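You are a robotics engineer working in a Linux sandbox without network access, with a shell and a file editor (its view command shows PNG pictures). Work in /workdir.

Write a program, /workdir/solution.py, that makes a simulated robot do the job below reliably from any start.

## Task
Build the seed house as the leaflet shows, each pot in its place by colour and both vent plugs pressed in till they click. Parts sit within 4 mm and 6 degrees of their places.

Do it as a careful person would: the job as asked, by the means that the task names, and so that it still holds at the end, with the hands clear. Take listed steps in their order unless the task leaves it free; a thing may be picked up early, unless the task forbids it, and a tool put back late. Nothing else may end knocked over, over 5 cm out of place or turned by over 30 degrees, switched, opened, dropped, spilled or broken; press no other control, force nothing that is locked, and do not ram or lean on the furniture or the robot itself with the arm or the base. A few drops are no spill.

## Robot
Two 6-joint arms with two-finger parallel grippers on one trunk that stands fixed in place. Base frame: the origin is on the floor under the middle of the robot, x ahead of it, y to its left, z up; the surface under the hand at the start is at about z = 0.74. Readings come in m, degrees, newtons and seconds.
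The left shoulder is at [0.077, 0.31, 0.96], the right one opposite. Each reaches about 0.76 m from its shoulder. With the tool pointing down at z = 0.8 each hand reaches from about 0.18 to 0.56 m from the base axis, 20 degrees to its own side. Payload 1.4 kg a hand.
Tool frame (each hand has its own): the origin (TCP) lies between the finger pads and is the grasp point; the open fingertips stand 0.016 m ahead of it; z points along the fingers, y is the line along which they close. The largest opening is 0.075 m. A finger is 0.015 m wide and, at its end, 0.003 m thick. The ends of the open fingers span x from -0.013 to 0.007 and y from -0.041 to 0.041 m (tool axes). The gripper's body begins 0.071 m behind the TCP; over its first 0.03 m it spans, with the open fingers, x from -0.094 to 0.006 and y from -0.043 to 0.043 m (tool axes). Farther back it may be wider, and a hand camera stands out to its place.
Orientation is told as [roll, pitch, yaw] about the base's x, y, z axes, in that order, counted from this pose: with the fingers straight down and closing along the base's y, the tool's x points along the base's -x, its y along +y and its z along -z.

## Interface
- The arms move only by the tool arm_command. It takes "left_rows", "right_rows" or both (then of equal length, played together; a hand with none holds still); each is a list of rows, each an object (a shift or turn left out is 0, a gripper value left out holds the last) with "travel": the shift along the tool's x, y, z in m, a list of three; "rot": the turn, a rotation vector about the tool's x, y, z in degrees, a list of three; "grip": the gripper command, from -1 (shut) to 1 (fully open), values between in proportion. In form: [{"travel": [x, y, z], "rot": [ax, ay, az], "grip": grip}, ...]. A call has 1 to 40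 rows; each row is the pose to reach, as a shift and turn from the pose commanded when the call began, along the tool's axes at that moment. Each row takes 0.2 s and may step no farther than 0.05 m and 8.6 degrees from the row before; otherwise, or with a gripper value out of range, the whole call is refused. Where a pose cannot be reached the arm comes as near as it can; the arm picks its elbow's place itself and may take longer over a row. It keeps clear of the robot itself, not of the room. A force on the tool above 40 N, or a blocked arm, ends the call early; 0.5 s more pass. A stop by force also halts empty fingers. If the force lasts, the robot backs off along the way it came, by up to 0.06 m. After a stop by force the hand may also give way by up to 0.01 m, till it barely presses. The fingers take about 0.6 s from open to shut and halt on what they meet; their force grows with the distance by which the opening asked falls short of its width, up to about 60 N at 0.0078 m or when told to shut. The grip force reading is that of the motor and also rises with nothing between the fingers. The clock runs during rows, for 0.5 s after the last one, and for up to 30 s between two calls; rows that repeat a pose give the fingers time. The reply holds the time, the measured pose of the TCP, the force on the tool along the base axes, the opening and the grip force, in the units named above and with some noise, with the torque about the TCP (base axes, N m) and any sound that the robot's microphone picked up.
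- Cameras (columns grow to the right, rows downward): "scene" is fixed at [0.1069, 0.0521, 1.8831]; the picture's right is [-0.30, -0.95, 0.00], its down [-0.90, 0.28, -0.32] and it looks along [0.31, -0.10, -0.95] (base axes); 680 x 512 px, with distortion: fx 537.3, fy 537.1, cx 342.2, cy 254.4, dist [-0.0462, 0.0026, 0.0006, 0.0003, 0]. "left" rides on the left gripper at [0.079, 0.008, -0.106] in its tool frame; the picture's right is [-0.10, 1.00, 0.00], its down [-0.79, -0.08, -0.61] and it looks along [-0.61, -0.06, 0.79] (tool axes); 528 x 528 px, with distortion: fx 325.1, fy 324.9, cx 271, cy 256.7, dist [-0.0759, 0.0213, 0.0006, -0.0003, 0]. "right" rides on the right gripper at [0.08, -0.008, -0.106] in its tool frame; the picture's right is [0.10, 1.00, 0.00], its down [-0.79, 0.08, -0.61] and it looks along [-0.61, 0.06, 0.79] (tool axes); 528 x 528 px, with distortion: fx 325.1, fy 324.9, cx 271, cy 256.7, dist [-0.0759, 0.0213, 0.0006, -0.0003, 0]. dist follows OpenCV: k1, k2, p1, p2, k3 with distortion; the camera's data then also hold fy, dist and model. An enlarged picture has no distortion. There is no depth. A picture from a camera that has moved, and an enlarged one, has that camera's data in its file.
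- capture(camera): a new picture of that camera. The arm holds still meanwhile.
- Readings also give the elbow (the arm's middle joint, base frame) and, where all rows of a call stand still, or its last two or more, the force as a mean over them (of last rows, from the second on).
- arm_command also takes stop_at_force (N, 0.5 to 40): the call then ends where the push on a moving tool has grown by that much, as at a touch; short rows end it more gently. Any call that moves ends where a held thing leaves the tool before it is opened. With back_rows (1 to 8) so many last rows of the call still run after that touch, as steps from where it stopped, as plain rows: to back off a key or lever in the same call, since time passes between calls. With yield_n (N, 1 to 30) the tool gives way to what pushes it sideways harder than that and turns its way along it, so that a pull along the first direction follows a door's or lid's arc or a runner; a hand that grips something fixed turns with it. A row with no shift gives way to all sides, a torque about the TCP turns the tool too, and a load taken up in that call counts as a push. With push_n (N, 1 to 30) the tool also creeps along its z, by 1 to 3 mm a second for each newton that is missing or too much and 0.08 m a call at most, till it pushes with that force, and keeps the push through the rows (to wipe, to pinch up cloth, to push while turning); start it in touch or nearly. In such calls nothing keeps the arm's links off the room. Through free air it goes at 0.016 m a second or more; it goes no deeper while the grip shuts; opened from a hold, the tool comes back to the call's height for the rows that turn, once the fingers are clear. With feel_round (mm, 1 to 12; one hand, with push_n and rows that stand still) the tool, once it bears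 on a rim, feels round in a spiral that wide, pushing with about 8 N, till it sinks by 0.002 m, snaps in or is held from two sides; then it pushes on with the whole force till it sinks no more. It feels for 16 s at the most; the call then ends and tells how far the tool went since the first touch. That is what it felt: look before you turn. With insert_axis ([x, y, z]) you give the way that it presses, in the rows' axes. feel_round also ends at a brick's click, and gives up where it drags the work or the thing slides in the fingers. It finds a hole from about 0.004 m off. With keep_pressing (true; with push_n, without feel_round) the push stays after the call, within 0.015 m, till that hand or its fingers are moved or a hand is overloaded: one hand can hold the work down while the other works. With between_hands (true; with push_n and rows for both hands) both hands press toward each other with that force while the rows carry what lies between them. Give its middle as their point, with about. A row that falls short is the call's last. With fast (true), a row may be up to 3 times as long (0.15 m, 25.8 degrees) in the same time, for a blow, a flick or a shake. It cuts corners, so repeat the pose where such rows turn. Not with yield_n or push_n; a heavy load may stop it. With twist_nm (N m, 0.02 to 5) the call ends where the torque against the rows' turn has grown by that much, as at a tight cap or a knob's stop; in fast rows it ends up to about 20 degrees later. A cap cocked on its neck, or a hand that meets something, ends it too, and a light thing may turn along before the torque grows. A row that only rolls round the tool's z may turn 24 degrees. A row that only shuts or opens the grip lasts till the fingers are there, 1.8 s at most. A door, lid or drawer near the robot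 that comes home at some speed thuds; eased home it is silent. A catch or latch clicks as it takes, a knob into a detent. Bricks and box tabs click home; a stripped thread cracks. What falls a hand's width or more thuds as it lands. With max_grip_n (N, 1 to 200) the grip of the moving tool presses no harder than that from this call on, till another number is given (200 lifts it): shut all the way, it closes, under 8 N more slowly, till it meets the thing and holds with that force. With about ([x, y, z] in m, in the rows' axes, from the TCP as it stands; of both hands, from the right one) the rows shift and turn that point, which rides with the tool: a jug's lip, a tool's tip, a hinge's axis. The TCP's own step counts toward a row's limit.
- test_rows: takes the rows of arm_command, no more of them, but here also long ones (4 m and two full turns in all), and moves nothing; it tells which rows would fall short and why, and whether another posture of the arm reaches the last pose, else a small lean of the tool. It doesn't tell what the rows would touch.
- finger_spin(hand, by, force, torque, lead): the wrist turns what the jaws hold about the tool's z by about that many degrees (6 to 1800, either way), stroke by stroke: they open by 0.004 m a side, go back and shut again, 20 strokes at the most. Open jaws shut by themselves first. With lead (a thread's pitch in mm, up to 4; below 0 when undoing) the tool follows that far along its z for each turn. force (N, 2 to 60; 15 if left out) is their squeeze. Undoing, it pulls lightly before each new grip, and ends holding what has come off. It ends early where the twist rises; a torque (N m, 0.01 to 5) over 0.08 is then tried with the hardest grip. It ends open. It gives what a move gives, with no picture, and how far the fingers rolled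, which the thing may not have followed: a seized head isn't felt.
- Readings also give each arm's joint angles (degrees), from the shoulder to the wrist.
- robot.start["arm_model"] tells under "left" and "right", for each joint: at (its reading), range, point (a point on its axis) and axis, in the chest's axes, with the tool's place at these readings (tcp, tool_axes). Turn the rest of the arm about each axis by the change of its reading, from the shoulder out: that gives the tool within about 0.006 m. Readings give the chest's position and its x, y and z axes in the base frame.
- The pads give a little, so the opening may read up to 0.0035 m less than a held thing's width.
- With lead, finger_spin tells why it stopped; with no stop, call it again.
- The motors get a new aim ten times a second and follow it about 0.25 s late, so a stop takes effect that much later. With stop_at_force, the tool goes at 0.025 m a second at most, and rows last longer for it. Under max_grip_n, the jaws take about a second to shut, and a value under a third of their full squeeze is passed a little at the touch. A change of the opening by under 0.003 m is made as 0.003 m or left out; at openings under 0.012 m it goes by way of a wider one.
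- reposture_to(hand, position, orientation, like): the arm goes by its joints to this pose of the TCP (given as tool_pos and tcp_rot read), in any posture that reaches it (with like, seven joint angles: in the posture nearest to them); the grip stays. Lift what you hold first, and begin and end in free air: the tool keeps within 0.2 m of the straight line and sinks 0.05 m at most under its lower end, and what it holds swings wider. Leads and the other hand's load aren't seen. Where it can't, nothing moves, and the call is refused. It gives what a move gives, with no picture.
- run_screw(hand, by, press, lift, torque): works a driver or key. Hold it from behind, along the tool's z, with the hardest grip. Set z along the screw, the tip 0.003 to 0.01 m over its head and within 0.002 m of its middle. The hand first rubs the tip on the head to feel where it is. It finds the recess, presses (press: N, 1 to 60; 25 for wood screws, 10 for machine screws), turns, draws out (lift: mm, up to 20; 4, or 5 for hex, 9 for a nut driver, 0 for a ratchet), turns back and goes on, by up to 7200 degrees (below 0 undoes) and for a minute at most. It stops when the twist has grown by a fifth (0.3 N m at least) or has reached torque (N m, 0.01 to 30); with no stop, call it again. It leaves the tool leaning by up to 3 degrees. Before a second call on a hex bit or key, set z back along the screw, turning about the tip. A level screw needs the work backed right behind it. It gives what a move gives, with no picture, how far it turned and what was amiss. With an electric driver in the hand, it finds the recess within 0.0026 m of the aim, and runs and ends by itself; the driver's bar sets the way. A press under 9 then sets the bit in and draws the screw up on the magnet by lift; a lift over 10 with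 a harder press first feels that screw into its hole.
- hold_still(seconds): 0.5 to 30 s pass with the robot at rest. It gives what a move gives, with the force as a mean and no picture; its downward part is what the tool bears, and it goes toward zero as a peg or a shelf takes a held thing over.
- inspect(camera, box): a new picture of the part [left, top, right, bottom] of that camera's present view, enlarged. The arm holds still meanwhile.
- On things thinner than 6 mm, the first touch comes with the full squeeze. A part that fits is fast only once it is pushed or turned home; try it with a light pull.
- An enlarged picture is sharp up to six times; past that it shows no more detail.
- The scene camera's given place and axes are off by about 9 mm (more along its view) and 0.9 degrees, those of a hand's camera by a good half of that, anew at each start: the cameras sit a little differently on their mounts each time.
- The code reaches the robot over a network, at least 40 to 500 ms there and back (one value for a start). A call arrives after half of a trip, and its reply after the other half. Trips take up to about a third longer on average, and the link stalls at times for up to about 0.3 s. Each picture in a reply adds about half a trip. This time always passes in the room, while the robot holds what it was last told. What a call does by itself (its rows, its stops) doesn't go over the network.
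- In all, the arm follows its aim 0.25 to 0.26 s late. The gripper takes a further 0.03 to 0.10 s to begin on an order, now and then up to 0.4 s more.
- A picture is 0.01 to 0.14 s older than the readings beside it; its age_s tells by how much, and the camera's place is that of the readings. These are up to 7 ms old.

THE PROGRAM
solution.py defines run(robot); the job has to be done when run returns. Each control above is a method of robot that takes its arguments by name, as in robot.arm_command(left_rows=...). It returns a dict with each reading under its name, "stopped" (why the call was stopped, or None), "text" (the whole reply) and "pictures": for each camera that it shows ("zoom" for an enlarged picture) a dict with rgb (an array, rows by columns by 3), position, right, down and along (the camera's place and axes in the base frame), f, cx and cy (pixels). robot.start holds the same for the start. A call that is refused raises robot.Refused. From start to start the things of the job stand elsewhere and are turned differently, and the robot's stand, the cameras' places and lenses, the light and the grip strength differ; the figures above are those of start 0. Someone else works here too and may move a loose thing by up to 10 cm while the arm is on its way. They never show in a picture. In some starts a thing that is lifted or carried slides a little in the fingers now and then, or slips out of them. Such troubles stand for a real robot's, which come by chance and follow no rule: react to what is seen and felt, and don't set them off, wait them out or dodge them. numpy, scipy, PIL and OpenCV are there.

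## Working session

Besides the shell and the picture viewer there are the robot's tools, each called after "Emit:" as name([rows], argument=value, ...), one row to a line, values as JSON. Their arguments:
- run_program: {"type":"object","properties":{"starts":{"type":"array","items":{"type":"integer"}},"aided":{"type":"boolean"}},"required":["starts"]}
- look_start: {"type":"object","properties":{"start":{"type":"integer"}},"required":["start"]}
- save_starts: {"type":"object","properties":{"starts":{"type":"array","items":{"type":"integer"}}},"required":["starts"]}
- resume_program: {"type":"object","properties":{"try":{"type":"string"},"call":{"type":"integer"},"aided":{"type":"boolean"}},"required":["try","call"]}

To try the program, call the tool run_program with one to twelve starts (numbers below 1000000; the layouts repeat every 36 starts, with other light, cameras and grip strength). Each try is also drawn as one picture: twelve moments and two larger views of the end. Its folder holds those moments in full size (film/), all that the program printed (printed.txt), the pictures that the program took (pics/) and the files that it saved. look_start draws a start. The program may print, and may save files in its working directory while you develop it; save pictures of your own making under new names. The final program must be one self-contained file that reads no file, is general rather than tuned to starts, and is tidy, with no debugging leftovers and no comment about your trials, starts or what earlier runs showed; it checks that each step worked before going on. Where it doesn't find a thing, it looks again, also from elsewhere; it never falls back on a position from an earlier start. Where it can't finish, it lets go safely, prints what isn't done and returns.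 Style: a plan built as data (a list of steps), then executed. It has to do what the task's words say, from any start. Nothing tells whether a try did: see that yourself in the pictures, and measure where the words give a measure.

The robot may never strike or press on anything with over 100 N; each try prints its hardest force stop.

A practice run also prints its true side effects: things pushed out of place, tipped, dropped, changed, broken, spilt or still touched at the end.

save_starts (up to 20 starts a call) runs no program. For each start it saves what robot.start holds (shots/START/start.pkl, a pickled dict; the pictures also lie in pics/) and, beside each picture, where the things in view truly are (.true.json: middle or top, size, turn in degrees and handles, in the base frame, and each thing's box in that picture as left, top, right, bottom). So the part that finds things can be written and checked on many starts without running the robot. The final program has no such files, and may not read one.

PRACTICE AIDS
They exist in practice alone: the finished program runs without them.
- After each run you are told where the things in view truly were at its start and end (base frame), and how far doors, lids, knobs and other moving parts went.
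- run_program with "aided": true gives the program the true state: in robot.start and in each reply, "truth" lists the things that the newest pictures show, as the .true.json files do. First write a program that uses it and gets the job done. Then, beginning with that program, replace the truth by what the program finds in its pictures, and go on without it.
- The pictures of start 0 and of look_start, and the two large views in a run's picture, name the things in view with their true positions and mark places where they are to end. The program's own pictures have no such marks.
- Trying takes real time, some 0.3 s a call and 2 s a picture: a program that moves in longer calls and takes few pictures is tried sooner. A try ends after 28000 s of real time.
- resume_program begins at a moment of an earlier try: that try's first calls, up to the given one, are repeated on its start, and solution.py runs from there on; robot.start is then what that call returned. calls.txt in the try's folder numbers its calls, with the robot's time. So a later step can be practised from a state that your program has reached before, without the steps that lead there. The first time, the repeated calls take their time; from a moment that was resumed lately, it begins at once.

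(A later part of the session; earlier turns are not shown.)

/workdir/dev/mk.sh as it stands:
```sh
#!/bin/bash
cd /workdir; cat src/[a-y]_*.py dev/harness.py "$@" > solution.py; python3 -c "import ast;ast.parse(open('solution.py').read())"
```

```bash
cd /workdir; grep -v "stops so far\|STATE\|  obs\|   dip" runs/056_start160/trace.txt | cut -c1-150 | head -42
```

```text
  65 STEP set the back row of pots cpu 1
  67       fit pot 0.9 78 [ 3.  -2.2  1.9 -0.6 -0.7  0. ] #0
  67       fit ? 0.36 212 [ 0.7  0.3  1.2 -0.  -0.  -0.1] #1
  67       fit ? 0.35 212 [ 0.7  0.3  1.3  0.  -0.1 -0.1] #2
  67   TROUBLE the base is not where it was
  72       fit ? 0.44 324 [ 0.3  7.1 -0.5  0.  -0.2  0.2] #3
  72       fit ? 0.41 350 [ 0.4  7.2 -0.6  0.  -0.2  0.3] #4
  72       fit ? 0.86 300 [ 0.8  5.4 -0.1  0.  -0.  -2. ] #5
  72   FOUND base [0.288, -0.035, 0.74] 0.0
  74       fit pot 0.85 78 [ 0.1  0.1 -0.   0.1 -0.1 -0. ] #6
  75   let go [ 0.5 -0.8  5.2] [ 0.3  0.9  0.8 -1.2  0.8  0.3]
  78       fit pot 0.99 89 [-1.4  1.1  0.2 -0.   0.2 -0. ] #7
  78 SLIDE right [ 0.29 -0.03] 2.0 [ 0.35 -0.04] 0.0 lean 0.0
  81       fit ? 0.91 156 [-0.3  0.6  0.2  0.3 -0.  -0.2] #8
  83   closed 0.0294 off [ 3.7  0.   1.4 -0.2 -0.6  0. ]
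  85   let go [-7.9 -4.1  2.2] [-0.7  1.3 -0.5  0.1 -0.4  0.8]
  88       fit ? 0.96 152 [-0.8  0.4  0.7  0.3  0.5 -0. ] #9
  88   slid [1.6 0.5 0.  0.  0.  1.2]
  88 TAKE blue pot left cost 0.09 lean 0 [0.28 0.16] -> [ 0.29 -0.01  0.75]
  91       fit pot 0.94 89 [ 0.1 -1.2 -0.5 -0.2  0.2  0. ] #10
  93   closed 0.0422 off [ 1.7 -1.   1.9 -0.5 -0.5 -0.1]
  95       fit pot 0.88 77 [ 0.9 -0.9  0.1 -0.2 -0.4  0. ] #11
  97       fit pot 1.0 77 [ 0.2 -0.2 -0.3 -0.1 -0.  -0. ] #12
  97       fit ? 0.92 185 [-2.  -6.3  2.1 -0.5  0.5 -0.3] #13
  99       fit pot 0.96 77 [-0.1 -0.1  0.  -0.1  0.1  0. ] #14
  99       fit ? 0.92 189 [-0.9 -7.1  2.5 -0.6  0.4 -0.3] #15
 101       fit pot 1.0 67 [ 0.4 -0.2 -0.3 -0.1 -0.3 -0. ] #16
 101       fit ? 0.88 165 [-1.  -6.6  2.3 -0.5  0.4 -0.3] #17
 102    home True [ 0.   1.2 -0.5 -0.   0.   0.1]
 102   let go [-0.7  0.8  4. ] [ 0.2  1.2  0.2 -0.4 -0.5 -0.4]
 105       fit ? 0.92 213 [-1.  -5.5  3.  -0.4  0.5 -0.2] #18
 105       fit pot 0.96 77 [ 0.   0.8 -1.1 -0.7  0.   0. ] #19
 105   SEATED blue pot [ 0.   0.8 -1.1 -0.7  0.   0. ]
 105 TAKE orange pot left cost 0.09 lean 0 [0.41 0.18] -> [ 0.35 -0.01  0.75]
 107       fit pot 0.92 90 [ 3.3  0.1 -0.5  0.1  0.2 -0. ] #20
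 109   closed 0.0424 off [ 0.5 -0.3  2.1  0.1 -0.2  0.6]
 111       fit pot 0.92 80 [ 0.6 -0.9 -1.1 -0.6  0.2 -0. ] #21
 113       fit pot 0.96 78 [ 0.2 -0.2 -0.2 -0.1 -0.1  0. ] #22
 113       fit ? 0.71 180 [-1.3 -4.1  1.6 -0.1  0.4 -0.2] #23
 116       fit pot 0.99 78 [-0.1  0.   0.1 -0.   0.  -0. ] #24
 116       fit ? 0.72 177 [-0.6 -4.7  2.1 -0.3  0.4 -0.2] #25
 118       fit pot 0.98 66 [ 0.2 -0.2 -0.2 -0.1 -0.1  0. ] #26
```

```bash
cd /workdir; dev/mk.sh dev/full.py
```

```text
(no output)
```

Emit:
run_program(starts=[180,181,182,183,184,185,186,187,188,189,190,191])

```text
start 180: the program ran to its end; ended at 1068 s after 486 calls; force stops 0; side effects: none; picture: runs/057_start180/film.png
truly, at the start (base frame, m): seed house base middle [0.5, -0.016, 0.754], turned 17.0 degrees; seedling pot middle [0.279, 0.008, 0.763], turned 113.0 degrees; seedling pot middle [0.476, 0.172, 0.763], turned -38.0 degrees; seedling pot middle [0.371, 0.35, 0.763], turned 139.0 degrees; seedling pot middle [0.503, 0.279, 0.763], turned 78.0 degrees; seedling pot middle [0.402, 0.271, 0.763], turned -133.0 degrees; seedling pot middle [0.312, 0.174, 0.763], turned 158.0 degrees; corner post middle [0.447, -0.399, 0.808], turned -92.0 degrees; corner post middle [0.499, -0.402, 0.808], turned -92.0 degrees; corner post middle [0.395, -0.397, 0.808], turned -92.0 degrees; corner post middle [0.343, -0.395, 0.808], turned -92.0 degrees; long pane middle [0.436, -0.294, 0.796], turned -5.0 degrees; long pane middle [0.439, -0.258, 0.796], turned -5.0 degrees; short pane middle [0.442, -0.223, 0.796], turned -5.0 degrees; short pane middle [0.445, -0.187, 0.796], turned -5.0 degrees; seed house roof middle [0.544, 0.467, 0.758], turned -71.0 degrees
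truly, at the end (base frame, m): seed house base middle [0.353, -0.043, 0.754], turned -1.0 degrees; seedling pot middle [0.289, -0.009, 0.773], turned 108.0 degrees; seedling pot middle [0.416, -0.075, 0.773], turned -68.0 degrees; seedling pot middle [0.417, -0.011, 0.773], turned 93.0 degrees; seedling pot middle [0.288, -0.073, 0.773], turned 2.0 degrees; seedling pot middle [0.352, -0.073, 0.773], turned -179.0 degrees; seedling pot middle [0.353, -0.01, 0.773], turned 160.0 degrees; corner post middle [0.247, -0.116, 0.808], turned -1.0 degrees; corner post middle [0.25, 0.034, 0.808], turned -1.0 degrees; corner post middle [0.457, -0.12, 0.808], turned -91.0 degrees; corner post middle [0.46, 0.03, 0.808], turned -92.0 degrees; long pane middle [0.354, 0.032, 0.818], turned -1.0 degrees; long pane middle [0.353, -0.118, 0.818], turned -1.0 degrees; short pane middle [0.458, -0.045, 0.818], turned 89.0 degrees; short pane middle [0.248, -0.041, 0.818], turned 89.0 degrees; seed house roof middle [0.354, -0.044, 0.881], turned 179.0 degrees
The seed house is built.

start 181: the program ran to its end; ended at 1148 s after 580 calls; force stops 0; side effects: none; picture: runs/057_start181/film.png
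truly, at the start (base frame, m): seed house base middle [0.464, 0.05, 0.754], turned -90.0 degrees; seedling pot middle [0.31, 0.173, 0.763], turned -89.0 degrees; seedling pot middle [0.476, 0.231, 0.763], turned -53.0 degrees; seedling pot middle [0.267, 0.327, 0.763], turned 21.0 degrees; seedling pot middle [0.473, 0.328, 0.763], turned -48.0 degrees; seedling pot middle [0.375, 0.32, 0.763], turned 104.0 degrees; seedling pot middle [0.389, 0.227, 0.763], turned 138.0 degrees; corner post middle [0.526, -0.322, 0.808], turned -82.0 degrees; corner post middle [0.577, -0.315, 0.808], turned -82.0 degrees; corner post middle [0.475, -0.33, 0.808], turned -82.0 degrees; corner post middle [0.423, -0.337, 0.808], turned -82.0 degrees; long pane middle [0.459, -0.223, 0.796], turned -1.0 degrees; long pane middle [0.46, -0.187, 0.796], turned -1.0 degrees; short pane middle [0.46, -0.151, 0.796], turned -1.0 degrees; short pane middle [0.461, -0.115, 0.796], turned -1.0 degrees; seed house roof middle [0.446, 0.5, 0.758], turned -16.0 degrees
truly, at the end (base frame, m): seed house base middle [0.35, 0.059, 0.754], turned -90.0 degrees; seedling pot middle [0.381, 0.124, 0.773], turned -89.0 degrees; seedling pot middle [0.318, -0.004, 0.773], turned -158.0 degrees; seedling pot middle [0.317, 0.124, 0.773], turned -39.0 degrees; seedling pot middle [0.382, -0.004, 0.773], turned -108.0 degrees; seedling pot middle [0.317, 0.06, 0.773], turned -31.0 degrees; seedling pot middle [0.381, 0.06, 0.773], turned 153.0 degrees; corner post middle [0.426, -0.046, 0.808], turned -90.0 degrees; corner post middle [0.276, 0.165, 0.808], turned 0.0 degrees; corner post middle [0.426, 0.164, 0.808], turned 0.0 degrees; long pane middle [0.425, 0.059, 0.818], turned 90.0 degrees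; short pane middle [0.351, -0.046, 0.818], turned 0.0 degrees; short pane middle [0.351, 0.164, 0.818], turned 0.0 degrees; seed house roof middle [0.351, 0.058, 0.881], turned -90.0 degrees; vent plug middle [0.351, 0.126, 0.882], turned -40.0 degrees; vent plug middle [0.351, -0.01, 0.882], turned 7.0 degrees
set the front row of pots: the orange pot is not where it was
The seed house is built.

start 182: the program crashed; ended at 379 s after 163 calls; force stops 0; side effects: none; picture: runs/057_start182/film.png
truly, at the start (base frame, m): seed house base middle [0.495, 0.036, 0.754], turned 87.0 degrees; seedling pot middle [0.226, 0.125, 0.763], turned -10.0 degrees; seedling pot middle [0.353, 0.135, 0.763], turned -3.0 degrees; seedling pot middle [0.379, 0.376, 0.763], turned 21.0 degrees; seedling pot middle [0.466, 0.292, 0.763], turned -23.0 degrees; seedling pot middle [0.222, 0.261, 0.763], turned 93.0 degrees; seedling pot middle [0.33, 0.237, 0.763], turned 132.0 degrees; corner post middle [0.465, -0.349, 0.808], turned -65.0 degrees; corner post middle [0.512, -0.327, 0.808], turned -65.0 degrees; corner post middle [0.418, -0.371, 0.808], turned -65.0 degrees; corner post middle [0.371, -0.393, 0.808], turned -65.0 degrees; long pane middle [0.392, -0.246, 0.796], turned -3.0 degrees; long pane middle [0.394, -0.21, 0.796], turned -3.0 degrees; short pane middle [0.396, -0.174, 0.796], turned -3.0 degrees; short pane middle [0.398, -0.138, 0.796], turned -3.0 degrees; seed house roof middle [0.396, 0.549, 0.758], turned 167.0 degrees
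truly, at the end (base frame, m): seed house base middle [0.35, 0.04, 0.754], turned 81.0 degrees; seedling pot middle [0.226, 0.125, 0.763], turned -10.0 degrees; seedling pot middle [0.307, -0.017, 0.773], turned -11.0 degrees; seedling pot middle [0.327, 0.109, 0.773], turned -78.0 degrees; seedling pot middle [0.37, -0.027, 0.773], turned -63.0 degrees; seedling pot middle [0.38, 0.036, 0.773], turned 175.0 degrees; seedling pot middle [0.317, 0.046, 0.773], turned 63.0 degrees; corner post middle [0.465, -0.349, 0.808], turned -65.0 degrees; corner post middle [0.512, -0.327, 0.808], turned -65.0 degrees; corner post middle [0.418, -0.371, 0.808], turned -65.0 degrees; corner post middle [0.371, -0.393, 0.808], turned -65.0 degrees; long pane middle [0.392, -0.246, 0.796], turned -3.0 degrees; long pane middle [0.394, -0.21, 0.796], turned -3.0 degrees; short pane middle [0.396, -0.174, 0.796], turned -3.0 degrees; short pane middle [0.398, -0.138, 0.796], turned -3.0 degrees; seed house roof middle [0.396, 0.549, 0.758], turned 167.0 degrees
set the front row of pots: the pot is blue, not orange
Traceback (most recent call last):
  File "solution.py", line 2441, in run
    try: _run(Counted(robot))
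         ~~~~^^^^^^^^^^^^^^^^
  File "solution.py", line 2359, in run
    if not attempt(world, step):
           ~~~~~~~^^^^^^^^^^^^^
  File "solution.py", line 2436, in attempt
    r=_attempt(W,step)
  File "solution.py", line 2340, in attempt
    step.carry_out(world)
    ~~~~~~~~~~~~~~^^^^^^^
  File "solution.py", line 2290, in carry_out
    self.action(world, self.kind, self.places)
    ~~~~~~~~~~~^^^^^^^^^^^^^^^^^^^^^^^^^^^^^^^
  File "solution.py", line 2258, in fit_parts
    move_part(world, kind, colour, seats)
    ~~~~~~~~~^^^^^^^^^^^^^^^^^^^^^^^^^^^^
  File "solution.py", line 2237, in move_part
    direct = next_transfer(world, things, seats)
  File "solution.py", line 2063, in next_transfer
    kind = things[0].kind
           ~~~~~~^^^
IndexError: list index out of range

start 183: the program ran to its end; ended at 1495 s after 941 calls; force stops 0; side effects: none; picture: runs/057_start183/film.png
truly, at the start (base frame, m): seed house base middle [0.526, 0.065, 0.754], turned 3.0 degrees; seedling pot middle [0.315, 0.267, 0.763], turned -16.0 degrees; seedling pot middle [0.489, 0.263, 0.763], turned -68.0 degrees; seedling pot middle [0.338, 0.356, 0.763], turned -140.0 degrees; seedling pot middle [0.549, 0.378, 0.763], turned 58.0 degrees; seedling pot middle [0.471, 0.339, 0.763], turned 109.0 degrees; seedling pot middle [0.328, 0.179, 0.763], turned -116.0 degrees; corner post middle [0.456, -0.279, 0.808], turned -100.0 degrees; corner post middle [0.508, -0.288, 0.808], turned -100.0 degrees; corner post middle [0.405, -0.271, 0.808], turned -100.0 degrees; corner post middle [0.354, -0.262, 0.808], turned -100.0 degrees; long pane middle [0.589, -0.188, 0.796], turned 6.0 degrees; long pane middle [0.586, -0.152, 0.796], turned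 6.0 degrees; short pane middle [0.582, -0.117, 0.796], turned 6.0 degrees; short pane middle [0.579, -0.081, 0.796], turned 6.0 degrees; seed house roof middle [0.509, 0.573, 0.758], turned -127.0 degrees
truly, at the end (base frame, m): seed house base middle [0.363, -0.061, 0.754], turned 89.0 degrees; seedling pot middle [0.394, 0.003, 0.773], turned -62.0 degrees; seedling pot middle [0.328, -0.124, 0.773], turned 156.0 degrees; seedling pot middle [0.33, 0.004, 0.773], turned -171.0 degrees; seedling pot middle [0.392, -0.124, 0.773], turned -18.0 degrees; seedling pot middle [0.329, -0.06, 0.773], turned -42.0 degrees; seedling pot middle [0.393, -0.061, 0.773], turned -162.0 degrees; corner post middle [0.435, -0.167, 0.808], turned -91.0 degrees; corner post middle [0.285, -0.165, 0.808], turned -91.0 degrees; corner post middle [0.289, 0.046, 0.808], turned -1.0 degrees; corner post middle [0.439, 0.042, 0.808], turned -91.0 degrees; long pane middle [0.437, -0.063, 0.818], turned 89.0 degrees; long pane middle [0.286, -0.061, 0.818], turned 89.0 degrees; short pane middle [0.359, -0.166, 0.818], turned -1.0 degrees; short pane middle [0.363, 0.044, 0.818], turned -1.0 degrees; seed house roof middle [0.361, -0.062, 0.881], turned 89.0 degrees
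put the roof on: the roof does not go in
The seed house is built.

start 184: the program ran to its end; ended at 1011 s after 545 calls; force stops 0; side effects: none; picture: runs/057_start184/film.png
truly, at the start (base frame, m): seed house base middle [0.398, 0.046, 0.754], turned -83.0 degrees; seedling pot middle [0.212, 0.17, 0.763], turned -101.0 degrees; seedling pot middle [0.421, 0.23, 0.763], turned -43.0 degrees; seedling pot middle [0.238, 0.259, 0.763], turned 14.0 degrees; seedling pot middle [0.415, 0.32, 0.763], turned 88.0 degrees; seedling pot middle [0.312, 0.326, 0.763], turned -145.0 degrees; seedling pot middle [0.325, 0.231, 0.763], turned 131.0 degrees; corner post middle [0.399, -0.359, 0.808], turned -110.0 degrees; corner post middle [0.448, -0.376, 0.808], turned -110.0 degrees; corner post middle [0.35, -0.341, 0.808], turned -110.0 degrees; corner post middle [0.301, -0.323, 0.808], turned -110.0 degrees; long pane middle [0.342, -0.25, 0.796], turned -2.0 degrees; long pane middle [0.343, -0.214, 0.796], turned -2.0 degrees; short pane middle [0.344, -0.178, 0.796], turned -2.0 degrees; short pane middle [0.346, -0.142, 0.796], turned -2.0 degrees; seed house roof middle [0.41, 0.468, 0.758], turned -1.0 degrees
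truly, at the end (base frame, m): seed house base middle [0.335, 0.034, 0.754], turned -99.0 degrees; seedling pot middle [0.303, 0.039, 0.773], turned 114.0 degrees; seedling pot middle [0.294, -0.024, 0.773], turned -172.0 degrees; seedling pot middle [0.313, 0.103, 0.773], turned 66.0 degrees; seedling pot middle [0.376, 0.093, 0.773], turned 176.0 degrees; corner post middle [0.394, -0.082, 0.808], turned -99.0 degrees; corner post middle [0.426, 0.126, 0.808], turned -9.0 degrees; corner post middle [0.278, 0.149, 0.808], turned -9.0 degrees; long pane middle [0.41, 0.021, 0.818], turned 81.0 degrees; short pane middle [0.319, -0.071, 0.818], turned -9.0 degrees; short pane middle [0.351, 0.138, 0.818], turned -9.0 degrees; seed house roof middle [0.335, 0.033, 0.881], turned -99.0 degrees; vent plug middle [0.345, 0.101, 0.882], turned -90.0 degrees; vent plug middle [0.325, -0.034, 0.882], turned -121.0 degrees; post holder middle [0.374, -0.349, 0.753], turned -110.0 degrees; pane holder middle [0.343, -0.196, 0.752], turned -2.0 degrees
The seed house is built.

start 185: the program ran to its end; ended at 1214 s after 709 calls; force stops 0; side effects: none; picture: runs/057_start185/film.png
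truly, at the start (base frame, m): seed house base middle [0.464, 0.0, 0.754], turned -90.0 degrees; seedling pot middle [0.284, 0.194, 0.763], turned -158.0 degrees; seedling pot middle [0.484, 0.191, 0.763], turned -81.0 degrees; seedling pot middle [0.285, 0.299, 0.763], turned -54.0 degrees; seedling pot middle [0.507, 0.287, 0.763], turned -63.0 degrees; seedling pot middle [0.377, 0.259, 0.763], turned 87.0 degrees; seedling pot middle [0.288, 0.1, 0.763], turned 172.0 degrees; corner post middle [0.507, -0.41, 0.808], turned -86.0 degrees; corner post middle [0.558, -0.406, 0.808], turned -86.0 degrees; corner post middle [0.455, -0.413, 0.808], turned -86.0 degrees; corner post middle [0.403, -0.417, 0.808], turned -86.0 degrees; long pane middle [0.386, -0.297, 0.796], turned -5.0 degrees; long pane middle [0.389, -0.261, 0.796], turned -5.0 degrees; short pane middle [0.392, -0.225, 0.796], turned -5.0 degrees; short pane middle [0.394, -0.189, 0.796], turned -5.0 degrees; seed house roof middle [0.487, 0.447, 0.758], turned 14.0 degrees
truly, at the end (base frame, m): seed house base middle [0.334, -0.021, 0.754], turned -91.0 degrees; seedling pot middle [0.302, -0.02, 0.773], turned 96.0 degrees; seedling pot middle [0.301, -0.084, 0.773], turned -170.0 degrees; seedling pot middle [0.302, 0.044, 0.773], turned -99.0 degrees; seedling pot middle [0.366, -0.084, 0.773], turned -123.0 degrees; seedling pot middle [0.366, 0.043, 0.773], turned 41.0 degrees; seedling pot middle [0.365, -0.021, 0.773], turned 108.0 degrees; corner post middle [0.408, -0.127, 0.808], turned -91.0 degrees; corner post middle [0.259, -0.125, 0.808], turned -91.0 degrees; corner post middle [0.26, 0.085, 0.808], turned -1.0 degrees; corner post middle [0.411, 0.083, 0.808], turned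 -1.0 degrees; long pane middle [0.409, -0.022, 0.818], turned 90.0 degrees; short pane middle [0.336, 0.084, 0.818], turned -1.0 degrees; short pane middle [0.334, -0.126, 0.818], turned 0.0 degrees; seed house roof middle [0.334, -0.021, 0.881], turned -91.0 degrees; vent plug middle [0.333, -0.089, 0.882], turned -126.0 degrees
put the roof on: the fingers have missed the roof
The seed house is built.

start 186: the program ran to its end; ended at 1578 s after 1239 calls; force stops 1, the hardest at 40 N; side effects: none; picture: runs/057_start186/film.png
truly, at the start (base frame, m): seed house base middle [0.446, -0.002, 0.754], turned -91.0 degrees; seedling pot middle [0.275, 0.147, 0.763], turned 137.0 degrees; seedling pot middle [0.471, 0.176, 0.763], turned -42.0 degrees; seedling pot middle [0.312, 0.266, 0.763], turned -175.0 degrees; seedling pot middle [0.493, 0.285, 0.763], turned 34.0 degrees; seedling pot middle [0.398, 0.288, 0.763], turned 96.0 degrees; seedling pot middle [0.35, 0.194, 0.763], turned 174.0 degrees; corner post middle [0.418, -0.385, 0.808], turned -74.0 degrees; corner post middle [0.468, -0.37, 0.808], turned -74.0 degrees; corner post middle [0.368, -0.4, 0.808], turned -74.0 degrees; corner post middle [0.319, -0.414, 0.808], turned -74.0 degrees; long pane middle [0.481, -0.288, 0.796], turned 13.0 degrees; long pane middle [0.473, -0.253, 0.796], turned 13.0 degrees; short pane middle [0.465, -0.218, 0.796], turned 13.0 degrees; short pane middle [0.458, -0.183, 0.796], turned 13.0 degrees; seed house roof middle [0.394, 0.481, 0.758], turned -68.0 degrees
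truly, at the end (base frame, m): seed house base middle [0.336, -0.018, 0.754], turned -90.0 degrees; seedling pot middle [0.304, -0.017, 0.773], turned 76.0 degrees; seedling pot middle [0.304, -0.081, 0.773], turned -166.0 degrees; seedling pot middle [0.305, 0.048, 0.773], turned 169.0 degrees; seedling pot middle [0.368, -0.081, 0.773], turned -27.0 degrees; seedling pot middle [0.369, 0.047, 0.773], turned 55.0 degrees; seedling pot middle [0.369, -0.017, 0.773], turned 113.0 degrees; corner post middle [0.411, -0.123, 0.808], turned -90.0 degrees; corner post middle [0.263, 0.088, 0.808], turned -1.0 degrees; corner post middle [0.262, -0.122, 0.808], turned -1.0 degrees; corner post middle [0.413, 0.087, 0.808], turned 0.0 degrees; long pane middle [0.412, -0.018, 0.818], turned 89.0 degrees; short pane middle [0.338, 0.087, 0.818], turned -1.0 degrees; short pane middle [0.336, -0.123, 0.818], turned -1.0 degrees; seed house roof middle [0.336, -0.017, 0.881], turned 90.0 degrees; vent plug middle [0.336, 0.051, 0.882], turned 136.0 degrees
stand the posts in their sockets: the right arm fell short: stopped in row 2 (right hand): the force on the tool passed its limit at 40 N (the readings are from after the stop); the commanded pose is now the measured one
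slide the short panes in: the short pane does not go in
set the plugs in the vents: the plug does not go in
set the plugs in the vents: the fingers have missed the plug
The seed house is built.

start 187: the program ran to its end; ended at 1254 s after 562 calls; force stops 0; side effects: none; picture: runs/057_start187/film.png
truly, at the start (base frame, m): seed house base middle [0.431, -0.055, 0.754], turned -94.0 degrees; seedling pot middle [0.281, -0.023, 0.763], turned -51.0 degrees; seedling pot middle [0.426, 0.122, 0.763], turned -54.0 degrees; seedling pot middle [0.221, 0.137, 0.763], turned 135.0 degrees; seedling pot middle [0.4, 0.238, 0.763], turned 42.0 degrees; seedling pot middle [0.322, 0.219, 0.763], turned 4.0 degrees; seedling pot middle [0.305, 0.146, 0.763], turned 115.0 degrees; corner post middle [0.394, -0.433, 0.808], turned -73.0 degrees; corner post middle [0.444, -0.418, 0.808], turned -73.0 degrees; corner post middle [0.344, -0.449, 0.808], turned -73.0 degrees; corner post middle [0.295, -0.464, 0.808], turned -73.0 degrees; long pane middle [0.45, -0.342, 0.796], turned 3.0 degrees; long pane middle [0.448, -0.306, 0.796], turned 3.0 degrees; short pane middle [0.446, -0.27, 0.796], turned 3.0 degrees; short pane middle [0.444, -0.234, 0.796], turned 3.0 degrees; seed house roof middle [0.374, 0.447, 0.758], turned 70.0 degrees
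truly, at the end (base frame, m): seed house base middle [0.431, -0.055, 0.754], turned -94.0 degrees; seedling pot middle [0.395, -0.116, 0.773], turned -73.0 degrees; seedling pot middle [0.46, -0.122, 0.773], turned -7.0 degrees; corner post middle [0.35, -0.155, 0.808], turned -94.0 degrees; corner post middle [0.5, -0.166, 0.808], turned -94.0 degrees; corner post middle [0.365, 0.054, 0.808], turned -4.0 degrees; long pane middle [0.357, -0.05, 0.818], turned 86.0 degrees; long pane middle [0.507, -0.061, 0.818], turned 86.0 degrees; short pane middle [0.425, -0.161, 0.818], turned -4.0 degrees; seed house roof middle [0.433, -0.057, 0.881], turned -94.0 degrees; vent plug middle [0.428, -0.125, 0.882], turned -46.0 degrees; vent plug middle [0.438, 0.011, 0.882], turned -45.0 degrees; post holder middle [0.368, -0.439, 0.753], turned -74.0 degrees; pane holder middle [0.447, -0.288, 0.752], turned 3.0 degrees
The seed house is built.

start 188: the program ran to its end; ended at 985 s after 553 calls; force stops 0; side effects: none; picture: runs/057_start188/film.png
truly, at the start (base frame, m): seed house base middle [0.428, 0.064, 0.754], turned -1.0 degrees; seedling pot middle [0.316, 0.233, 0.763], turned -74.0 degrees; seedling pot middle [0.479, 0.242, 0.763], turned -50.0 degrees; seedling pot middle [0.275, 0.324, 0.763], turned 2.0 degrees; seedling pot middle [0.495, 0.353, 0.763], turned -10.0 degrees; seedling pot middle [0.397, 0.321, 0.763], turned 126.0 degrees; seedling pot middle [0.401, 0.22, 0.763], turned 149.0 degrees; corner post middle [0.561, -0.32, 0.808], turned -115.0 degrees; corner post middle [0.608, -0.341, 0.808], turned -115.0 degrees; corner post middle [0.513, -0.298, 0.808], turned -115.0 degrees; corner post middle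 [0.466, -0.276, 0.808], turned -115.0 degrees; long pane middle [0.465, -0.185, 0.796], turned -4.0 degrees; long pane middle [0.467, -0.149, 0.796], turned -4.0 degrees; short pane middle [0.47, -0.113, 0.796], turned -4.0 degrees; short pane middle [0.473, -0.077, 0.796], turned -4.0 degrees; seed house roof middle [0.416, 0.531, 0.758], turned -86.0 degrees
truly, at the end (base frame, m): seed house base middle [0.369, 0.06, 0.754], turned 19.0 degrees; seedling pot middle [0.439, 0.051, 0.773], turned -76.0 degrees; seedling pot middle [0.419, 0.112, 0.773], turned 51.0 degrees; seedling pot middle [0.318, 0.011, 0.773], turned -67.0 degrees; seedling pot middle [0.378, 0.031, 0.773], turned 99.0 degrees; seedling pot middle [0.358, 0.092, 0.773], turned 153.0 degrees; corner post middle [0.246, 0.098, 0.808], turned 18.0 degrees; corner post middle [0.293, -0.044, 0.808], turned -71.0 degrees; corner post middle [0.492, 0.023, 0.808], turned -71.0 degrees; corner post middle [0.444, 0.166, 0.808], turned -71.0 degrees; long pane middle [0.346, 0.132, 0.818], turned 19.0 degrees; long pane middle [0.393, -0.011, 0.818], turned 19.0 degrees; short pane middle [0.269, 0.028, 0.818], turned 109.0 degrees; short pane middle [0.468, 0.095, 0.818], turned -72.0 degrees; seed house roof middle [0.37, 0.062, 0.881], turned -161.0 degrees; vent plug middle [0.305, 0.041, 0.882], turned 69.0 degrees
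set the back row of pots: the pot is yellow, not orange
The seed house is built.

start 189: the program ran to its end; ended at 1104 s after 524 calls; force stops 0; side effects: none; picture: runs/057_start189/film.png
truly, at the start (base frame, m): seed house base middle [0.412, 0.085, 0.754], turned -89.0 degrees; seedling pot middle [0.27, 0.253, 0.763], turned -1.0 degrees; seedling pot middle [0.418, 0.27, 0.763], turned 154.0 degrees; seedling pot middle [0.263, 0.338, 0.763], turned -17.0 degrees; seedling pot middle [0.411, 0.363, 0.763], turned 85.0 degrees; seedling pot middle [0.349, 0.33, 0.763], turned 90.0 degrees; seedling pot middle [0.252, 0.161, 0.763], turned -149.0 degrees; corner post middle [0.467, -0.29, 0.808], turned -67.0 degrees; corner post middle [0.515, -0.27, 0.808], turned -67.0 degrees; corner post middle [0.419, -0.31, 0.808], turned -67.0 degrees; corner post middle [0.371, -0.33, 0.808], turned -67.0 degrees; long pane middle [0.524, -0.188, 0.796], turned 1.0 degrees; long pane middle [0.523, -0.152, 0.796], turned 1.0 degrees; short pane middle [0.523, -0.116, 0.796], turned 1.0 degrees; short pane middle [0.522, -0.08, 0.796], turned 1.0 degrees; seed house roof middle [0.468, 0.564, 0.758], turned -138.0 degrees
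truly, at the end (base frame, m): seed house base middle [0.301, -0.065, 0.754], turned -89.0 degrees; seedling pot middle [0.27, -0.064, 0.773], turned -75.0 degrees; seedling pot middle [0.333, -0.064, 0.773], turned 66.0 degrees; seedling pot middle [0.268, -0.001, 0.773], turned -61.0 degrees; seedling pot middle [0.334, -0.128, 0.773], turned -4.0 degrees; seedling pot middle [0.332, 0.0, 0.773], turned 31.0 degrees; seedling pot middle [0.271, -0.128, 0.773], turned 137.0 degrees; corner post middle [0.379, -0.169, 0.808], turned -89.0 degrees; corner post middle [0.229, -0.171, 0.808], turned -89.0 degrees; corner post middle [0.225, 0.039, 0.808], turned 1.0 degrees; corner post middle [0.376, 0.041, 0.808], turned -89.0 degrees; long pane middle [0.377, -0.065, 0.818], turned 91.0 degrees; long pane middle [0.227, -0.067, 0.818], turned 91.0 degrees; short pane middle [0.304, -0.17, 0.818], turned 0.0 degrees; short pane middle [0.3, 0.039, 0.818], turned 1.0 degrees; seed house roof middle [0.302, -0.064, 0.881], turned 91.0 degrees
The seed house is built.

start 190: the program ran to its end; ended at 1072 s after 609 calls; force stops 0; side effects: none; picture: runs/057_start190/film.png
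truly, at the start (base frame, m): seed house base middle [0.489, -0.073, 0.754], turned 10.0 degrees; seedling pot middle [0.295, 0.025, 0.763], turned -46.0 degrees; seedling pot middle [0.474, 0.121, 0.763], turned -31.0 degrees; seedling pot middle [0.29, 0.114, 0.763], turned 90.0 degrees; seedling pot middle [0.481, 0.227, 0.763], turned 40.0 degrees; seedling pot middle [0.306, 0.183, 0.763], turned -40.0 degrees; seedling pot middle [0.386, 0.109, 0.763], turned -126.0 degrees; corner post middle [0.52, -0.446, 0.808], turned -101.0 degrees; corner post middle [0.571, -0.456, 0.808], turned -101.0 degrees; corner post middle [0.469, -0.436, 0.808], turned -101.0 degrees; corner post middle [0.418, -0.426, 0.808], turned -101.0 degrees; long pane middle [0.517, -0.342, 0.796], turned 2.0 degrees; long pane middle [0.515, -0.306, 0.796], turned 2.0 degrees; short pane middle [0.514, -0.27, 0.796], turned 2.0 degrees; short pane middle [0.513, -0.234, 0.796], turned 2.0 degrees; seed house roof middle [0.411, 0.412, 0.758], turned 152.0 degrees
truly, at the end (base frame, m): seed house base middle [0.352, -0.064, 0.754], turned 0.0 degrees; seedling pot middle [0.351, -0.095, 0.773], turned -151.0 degrees; seedling pot middle [0.415, -0.095, 0.773], turned -61.0 degrees; seedling pot middle [0.287, -0.093, 0.773], turned 15.0 degrees; seedling pot middle [0.415, -0.031, 0.773], turned 25.0 degrees; seedling pot middle [0.288, -0.029, 0.773], turned -131.0 degrees; seedling pot middle [0.351, -0.03, 0.773], turned -97.0 degrees; corner post middle [0.248, 0.013, 0.808], turned 0.0 degrees; corner post middle [0.247, -0.138, 0.808], turned 0.0 degrees; corner post middle [0.457, -0.139, 0.808], turned -90.0 degrees; corner post middle [0.458, 0.012, 0.808], turned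 -90.0 degrees; long pane middle [0.353, 0.012, 0.818], turned 0.0 degrees; long pane middle [0.352, -0.138, 0.818], turned 0.0 degrees; short pane middle [0.457, -0.064, 0.818], turned 90.0 degrees; short pane middle [0.247, -0.063, 0.818], turned 90.0 degrees; seed house roof middle [0.353, -0.064, 0.881], turned 180.0 degrees
The seed house is built.

start 191: the program ran to its end; ended at 1065 s after 715 calls; force stops 0; side effects: none; picture: runs/057_start191/film.png
truly, at the start (base frame, m): seed house base middle [0.502, 0.098, 0.754], turned -88.0 degrees; seedling pot middle [0.331, 0.083, 0.763], turned 139.0 degrees; seedling pot middle [0.539, 0.28, 0.763], turned -33.0 degrees; seedling pot middle [0.306, 0.311, 0.763], turned 76.0 degrees; seedling pot middle [0.521, 0.356, 0.763], turned 51.0 degrees; seedling pot middle [0.39, 0.371, 0.763], turned 64.0 degrees; seedling pot middle [0.407, 0.279, 0.763], turned 151.0 degrees; corner post middle [0.442, -0.276, 0.808], turned -97.0 degrees; corner post middle [0.494, -0.282, 0.808], turned -97.0 degrees; corner post middle [0.39, -0.27, 0.808], turned -97.0 degrees; corner post middle [0.339, -0.264, 0.808], turned -97.0 degrees; long pane middle [0.453, -0.195, 0.796], turned -3.0 degrees; long pane middle [0.455, -0.159, 0.796], turned -3.0 degrees; short pane middle [0.457, -0.123, 0.796], turned -3.0 degrees; short pane middle [0.458, -0.087, 0.796], turned -3.0 degrees; seed house roof middle [0.531, 0.535, 0.758], turned -8.0 degrees
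truly, at the end (base frame, m): seed house base middle [0.365, 0.098, 0.754], turned -89.0 degrees; seedling pot middle [0.332, 0.099, 0.773], turned 50.0 degrees; seedling pot middle [0.333, 0.034, 0.773], turned 132.0 degrees; seedling pot middle [0.398, 0.034, 0.773], turned 17.0 degrees; seedling pot middle [0.331, 0.162, 0.773], turned -10.0 degrees; seedling pot middle [0.395, 0.163, 0.773], turned 19.0 degrees; seedling pot middle [0.396, 0.099, 0.773], turned 91.0 degrees; corner post middle [0.441, -0.006, 0.808], turned -89.0 degrees; corner post middle [0.292, -0.008, 0.808], turned 1.0 degrees; corner post middle [0.439, 0.204, 0.808], turned 1.0 degrees; corner post middle [0.289, 0.203, 0.808], turned 1.0 degrees; long pane middle [0.29, 0.097, 0.818], turned 91.0 degrees; long pane middle [0.44, 0.099, 0.818], turned -90.0 degrees; short pane middle [0.367, -0.007, 0.818], turned 1.0 degrees; seed house roof middle [0.366, 0.097, 0.881], turned -89.0 degrees; vent plug middle [0.367, 0.029, 0.882], turned 29.0 degrees
The seed house is built.
```

```bash
cd /workdir && wc -l src/*.py && grep -v "stops so far\| fit \|STATE" runs/057_start182/trace.txt | tail -n 80; cat runs/057_start182/printed.txt | tail -n 30
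```

```text
    97 src/a_geometry.py
    66 src/b_kinematics.py
   203 src/c_shapes.py
   217 src/d_vision.py
   247 src/e_arm.py
   382 src/f_world.py
   314 src/g_survey.py
   394 src/h_skills.py
   250 src/i_choices.py
   193 src/j_plan.py
  2363 total
  61   closed 0.0422 off [ 1.5 -0.9  3.8 -0.2 -0.3  0.2]
  66   let go [-2.4 -2.2  6.7] [-0.3  1.4  0.6 -1.5 -0.8 -0.4]
  69 SLIDE left [0.49 0.04] 87.0 [0.35 0.04] 80.0 lean 15.0
  73   closed 0.0283 off [-3.2  0.   2.3  0.2  0.7 -0.5]
  75   let go [-0.2  2.   3.1] [-0.7  0.8  0.3 -0.4 -1.   0.4]
  78   slid [-1.4  0.2  0.   0.   0.   0.9]
  78 STEP set the back row of pots cpu 47
  78 TAKE blue pot left cost 0.09 lean 0 [0.19 0.57] -> [ 0.31 -0.02  0.75]
  82   closed 0.0424 off [ 3.5 -2.   1.2 -0.2 -0.5  0.2]
  86    obs [ 0.  -1.5 18.3 -0.2 -0.   0.1] new [ 0.3 -0.2 -0.3] miss [-3.2  2.1  0. ] 
  88    obs [ 1.8 -2.3  7.7 -0.7 -0.9 -0.1] new [-0.   0.   0.1] miss [-0.5  0.1 -0. ] 
  89    dip [-3.8  3.8  0.2]
  90    obs [-2.1  1.1 -8.1  0.7  0.7 -0. ] new [ 0.1 -0.1 -0.1] miss [ 0.5 -0.8 -0. ] IN
  91    home True [-0.5 -0.1 -0.1  0.3  0.2 -0. ]
  91   let go [ 1.2 -3.   4.9] [ 0.2  0.7  1.2 -1.2 -0.3  0.3]
  94   SEATED blue pot [-0.7  0.1 -0.5 -0.2 -0.3  0. ]
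  94 TAKE orange pot left cost 0.09 lean 0 [0.33 0.24] -> [0.32 0.04 0.75]
  98   closed 0.0422 off [ 2.4 -0.6  2.6 -0.2 -0.3 -0.2]
 102    obs [ 0.5 -1.6 17.6 -0.4  0.3  0.2] new [ 0.2 -0.1 -0.1] miss [-4.1 -2.5  0. ] 
 105    obs [ 2.1  0.6  6.8  0.4 -0.8 -0.2] new [-0.  -0.  -0.1] miss [-0.7 -0.4 -0. ] 
 106    dip [-3.8  3.   3. ]
 107    obs [-2.4 -1.2 -6.1 -0.4  0.8 -0.2] new [ 0.1 -0.1 -0. ] miss [ 0.4  0.  -0. ] IN
 108    home True [-0.8 -0.4  0.1 -0.1  0.2  0.2]
 108   let go [-0.7  0.2  4.2] [ 0.2  1.   0.8 -1.   0.1 -0.3]
 111   SEATED orange pot [-0.8 -0.7 -0.1  0.2 -0.  -0. ]
 111 TAKE yellow pot left cost 0.09 lean 0 [0.37 0.38] -> [0.33 0.11 0.75]
 115   closed 0.0424 off [ 2.6  0.7  0.8  0.1 -0.2 -0. ]
 119    obs [ 0.8  1.6 22.6  0.3 -0.6  0.2] new [ 0.1 -0.  -0.1] miss [-2.9 -4.8  0. ] 
 121    obs [ 3.1  2.6  7.6  1.1 -0.8 -0.1] new [ 0.  0. -0.] miss [ 0.4 -0.6 -0. ] 
 122    dip [0.6 0.2 0.5]
 123    obs [-0.6 -2.8 -5.4 -0.8 -0.7 -0.2] new [-0.3 -0.   2.3] miss [ 0.6  0.1 -0. ] IN
 124    home True [ 0.5 -0.8  2.5 -0.3 -0.1  0.1]
 124   let go [0.  1.1 5.7] [-0.2  1.3  1.  -1.4  0.7 -0.4]
 127   SEATED yellow pot [ 0.1 -1.  -0.1  0.3 -0.  -0. ]
 127 STEP set the front row of pots cpu 56
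 127 TAKE yellow pot left cost 0.11 lean 5 [0.47 0.3 ] -> [ 0.37 -0.03  0.75]
 131   closed 0.0424 off [ 0.7  0.   1.9 -0.  -0.3 -0.3]
 135    obs [-0.2 -2.2 17.8 -0.3  0.3 -0.1] new [ 0.2 -0.1 -0.2] miss [-3.8 -0.6 -0. ] 
 137    obs [ 4.1 -1.7  8.1 -0.1 -1.1  0.3] new [-0.  0.  0.] miss [ 0.3 -0.7  0. ] 
 138    dip [-3.7  3.2  0.5]
 139    obs [ 0.3 -1.2 -6.2  0.2  0.6  0.3] new [ 0. -0. -0.] miss [ 1.5 -0.8  0. ] IN
 140    home True [-0.1  0.3 -0.3  0.1  0.1 -0.1]
 140   let go [ 0.5 -1.6  3.1] [ 0.2  0.6  0.9 -0.9 -0.5  0.3]
 143   SEATED yellow pot [-0.5  0.4 -0.3 -0.1 -0.2 -0. ]
 143 TAKE blue pot left cost 0.20 lean 15 [0.22 0.26] -> [0.38 0.03 0.75]
 147   closed 0.0424 off [ 2.3 -2.3  1.5 -0.4 -0.7 -0. ]
 151    obs [ 0.5 -0.9 18.4 -0.3 -0.9  0. ] new [ 0.1 -0.4 -0.2] miss [ 1.7  3.6 -0. ] 
 153    obs [-0.7 -2.9  8.7 -1.6  0.2 -0.3] new [ 0.1 -0.1 -0.2] miss [ 0.4  0.5 -0. ] 
 154    dip [-4.7  2.   0.1]
 155    obs [ 1.6  2.4 -7.   0.3 -0.5 -0.3] new [ 0.1  0.  -0.1] miss [ 0.2 -0.4 -0. ] IN
 156    home True [ 0.4  0.3  0.1  0.2 -0.2  0.3]
 156   let go [ 0.6 -1.4  3. ] [ 0.2  0.9  0.9 -1.  -0.5 -0.1]
 159   SEATED blue pot [ 0.4  0.5 -0.1 -0.3  0.2  0. ]
 159 TAKE orange pot left cost 0.21 lean 15 [0.22 0.13] -> [0.39 0.1  0.75]
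 161   TROUBLE the pot is blue, not orange
 163 Traceback (most recent call last):
  File "solution.py", line 2441, in run
    try: _run(Counted(robot))
         ~~~~^^^^^^^^^^^^^^^^
  File "solution.py", line 2359, in run
    if not attempt(world, step):
           ~~~~~~~^^^^^^^^^^^^^
  File "solution.py", line 2436, in attempt
    r=_attempt(W,step)
  File "solution.py", line 2340, in attempt
    step.carry_out(world)
    ~~~~~~~~~~~~~~^^^^^^^
  File "solution.py", line 2290, in carry_out
    self.action(world, self.kind, self.places)
    ~~~~~~~~~~~^^^^^^^^^^^^^^^^^^^^^^^^^^^^^^^
  File "solution.py", line 2258, in fit_parts
    move_part(world, kind, colour, seats)
    ~~~~~~~~~^^^^^^^^^^^^^^^^^^^^^^^^^^^^
  File "solution.py", line 2237, in move_part
    direct = next_transfer(world, things, seats)
  File "solution.py", line 2063, in next_transfer
    kind = things[0].kind
           ~~~~~~^^^
IndexError: list index out of range

set the front row of pots: the pot is blue, not orange
Traceback (most recent call last):
  File "solution.py", line 2441, in run
    try: _run(Counted(robot))
         ~~~~^^^^^^^^^^^^^^^^
  File "solution.py", line 2359, in run
    if not attempt(world, step):
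           ~~~~~~~^^^^^^^^^^^^^
  File "solution.py", line 2436, in attempt
    r=_attempt(W,step)
  File "solution.py", line 2340, in attempt
    step.carry_out(world)
    ~~~~~~~~~~~~~~^^^^^^^
  File "solution.py", line 2290, in carry_out
    self.action(world, self.kind, self.places)
    ~~~~~~~~~~~^^^^^^^^^^^^^^^^^^^^^^^^^^^^^^^
  File "solution.py", line 2258, in fit_parts
    move_part(world, kind, colour, seats)
    ~~~~~~~~~^^^^^^^^^^^^^^^^^^^^^^^^^^^^
  File "solution.py", line 2237, in move_part
    direct = next_transfer(world, things, seats)
  File "solution.py", line 2063, in next_transfer
    kind = things[0].kind
           ~~~~~~^^^
IndexError: list index out of range
```

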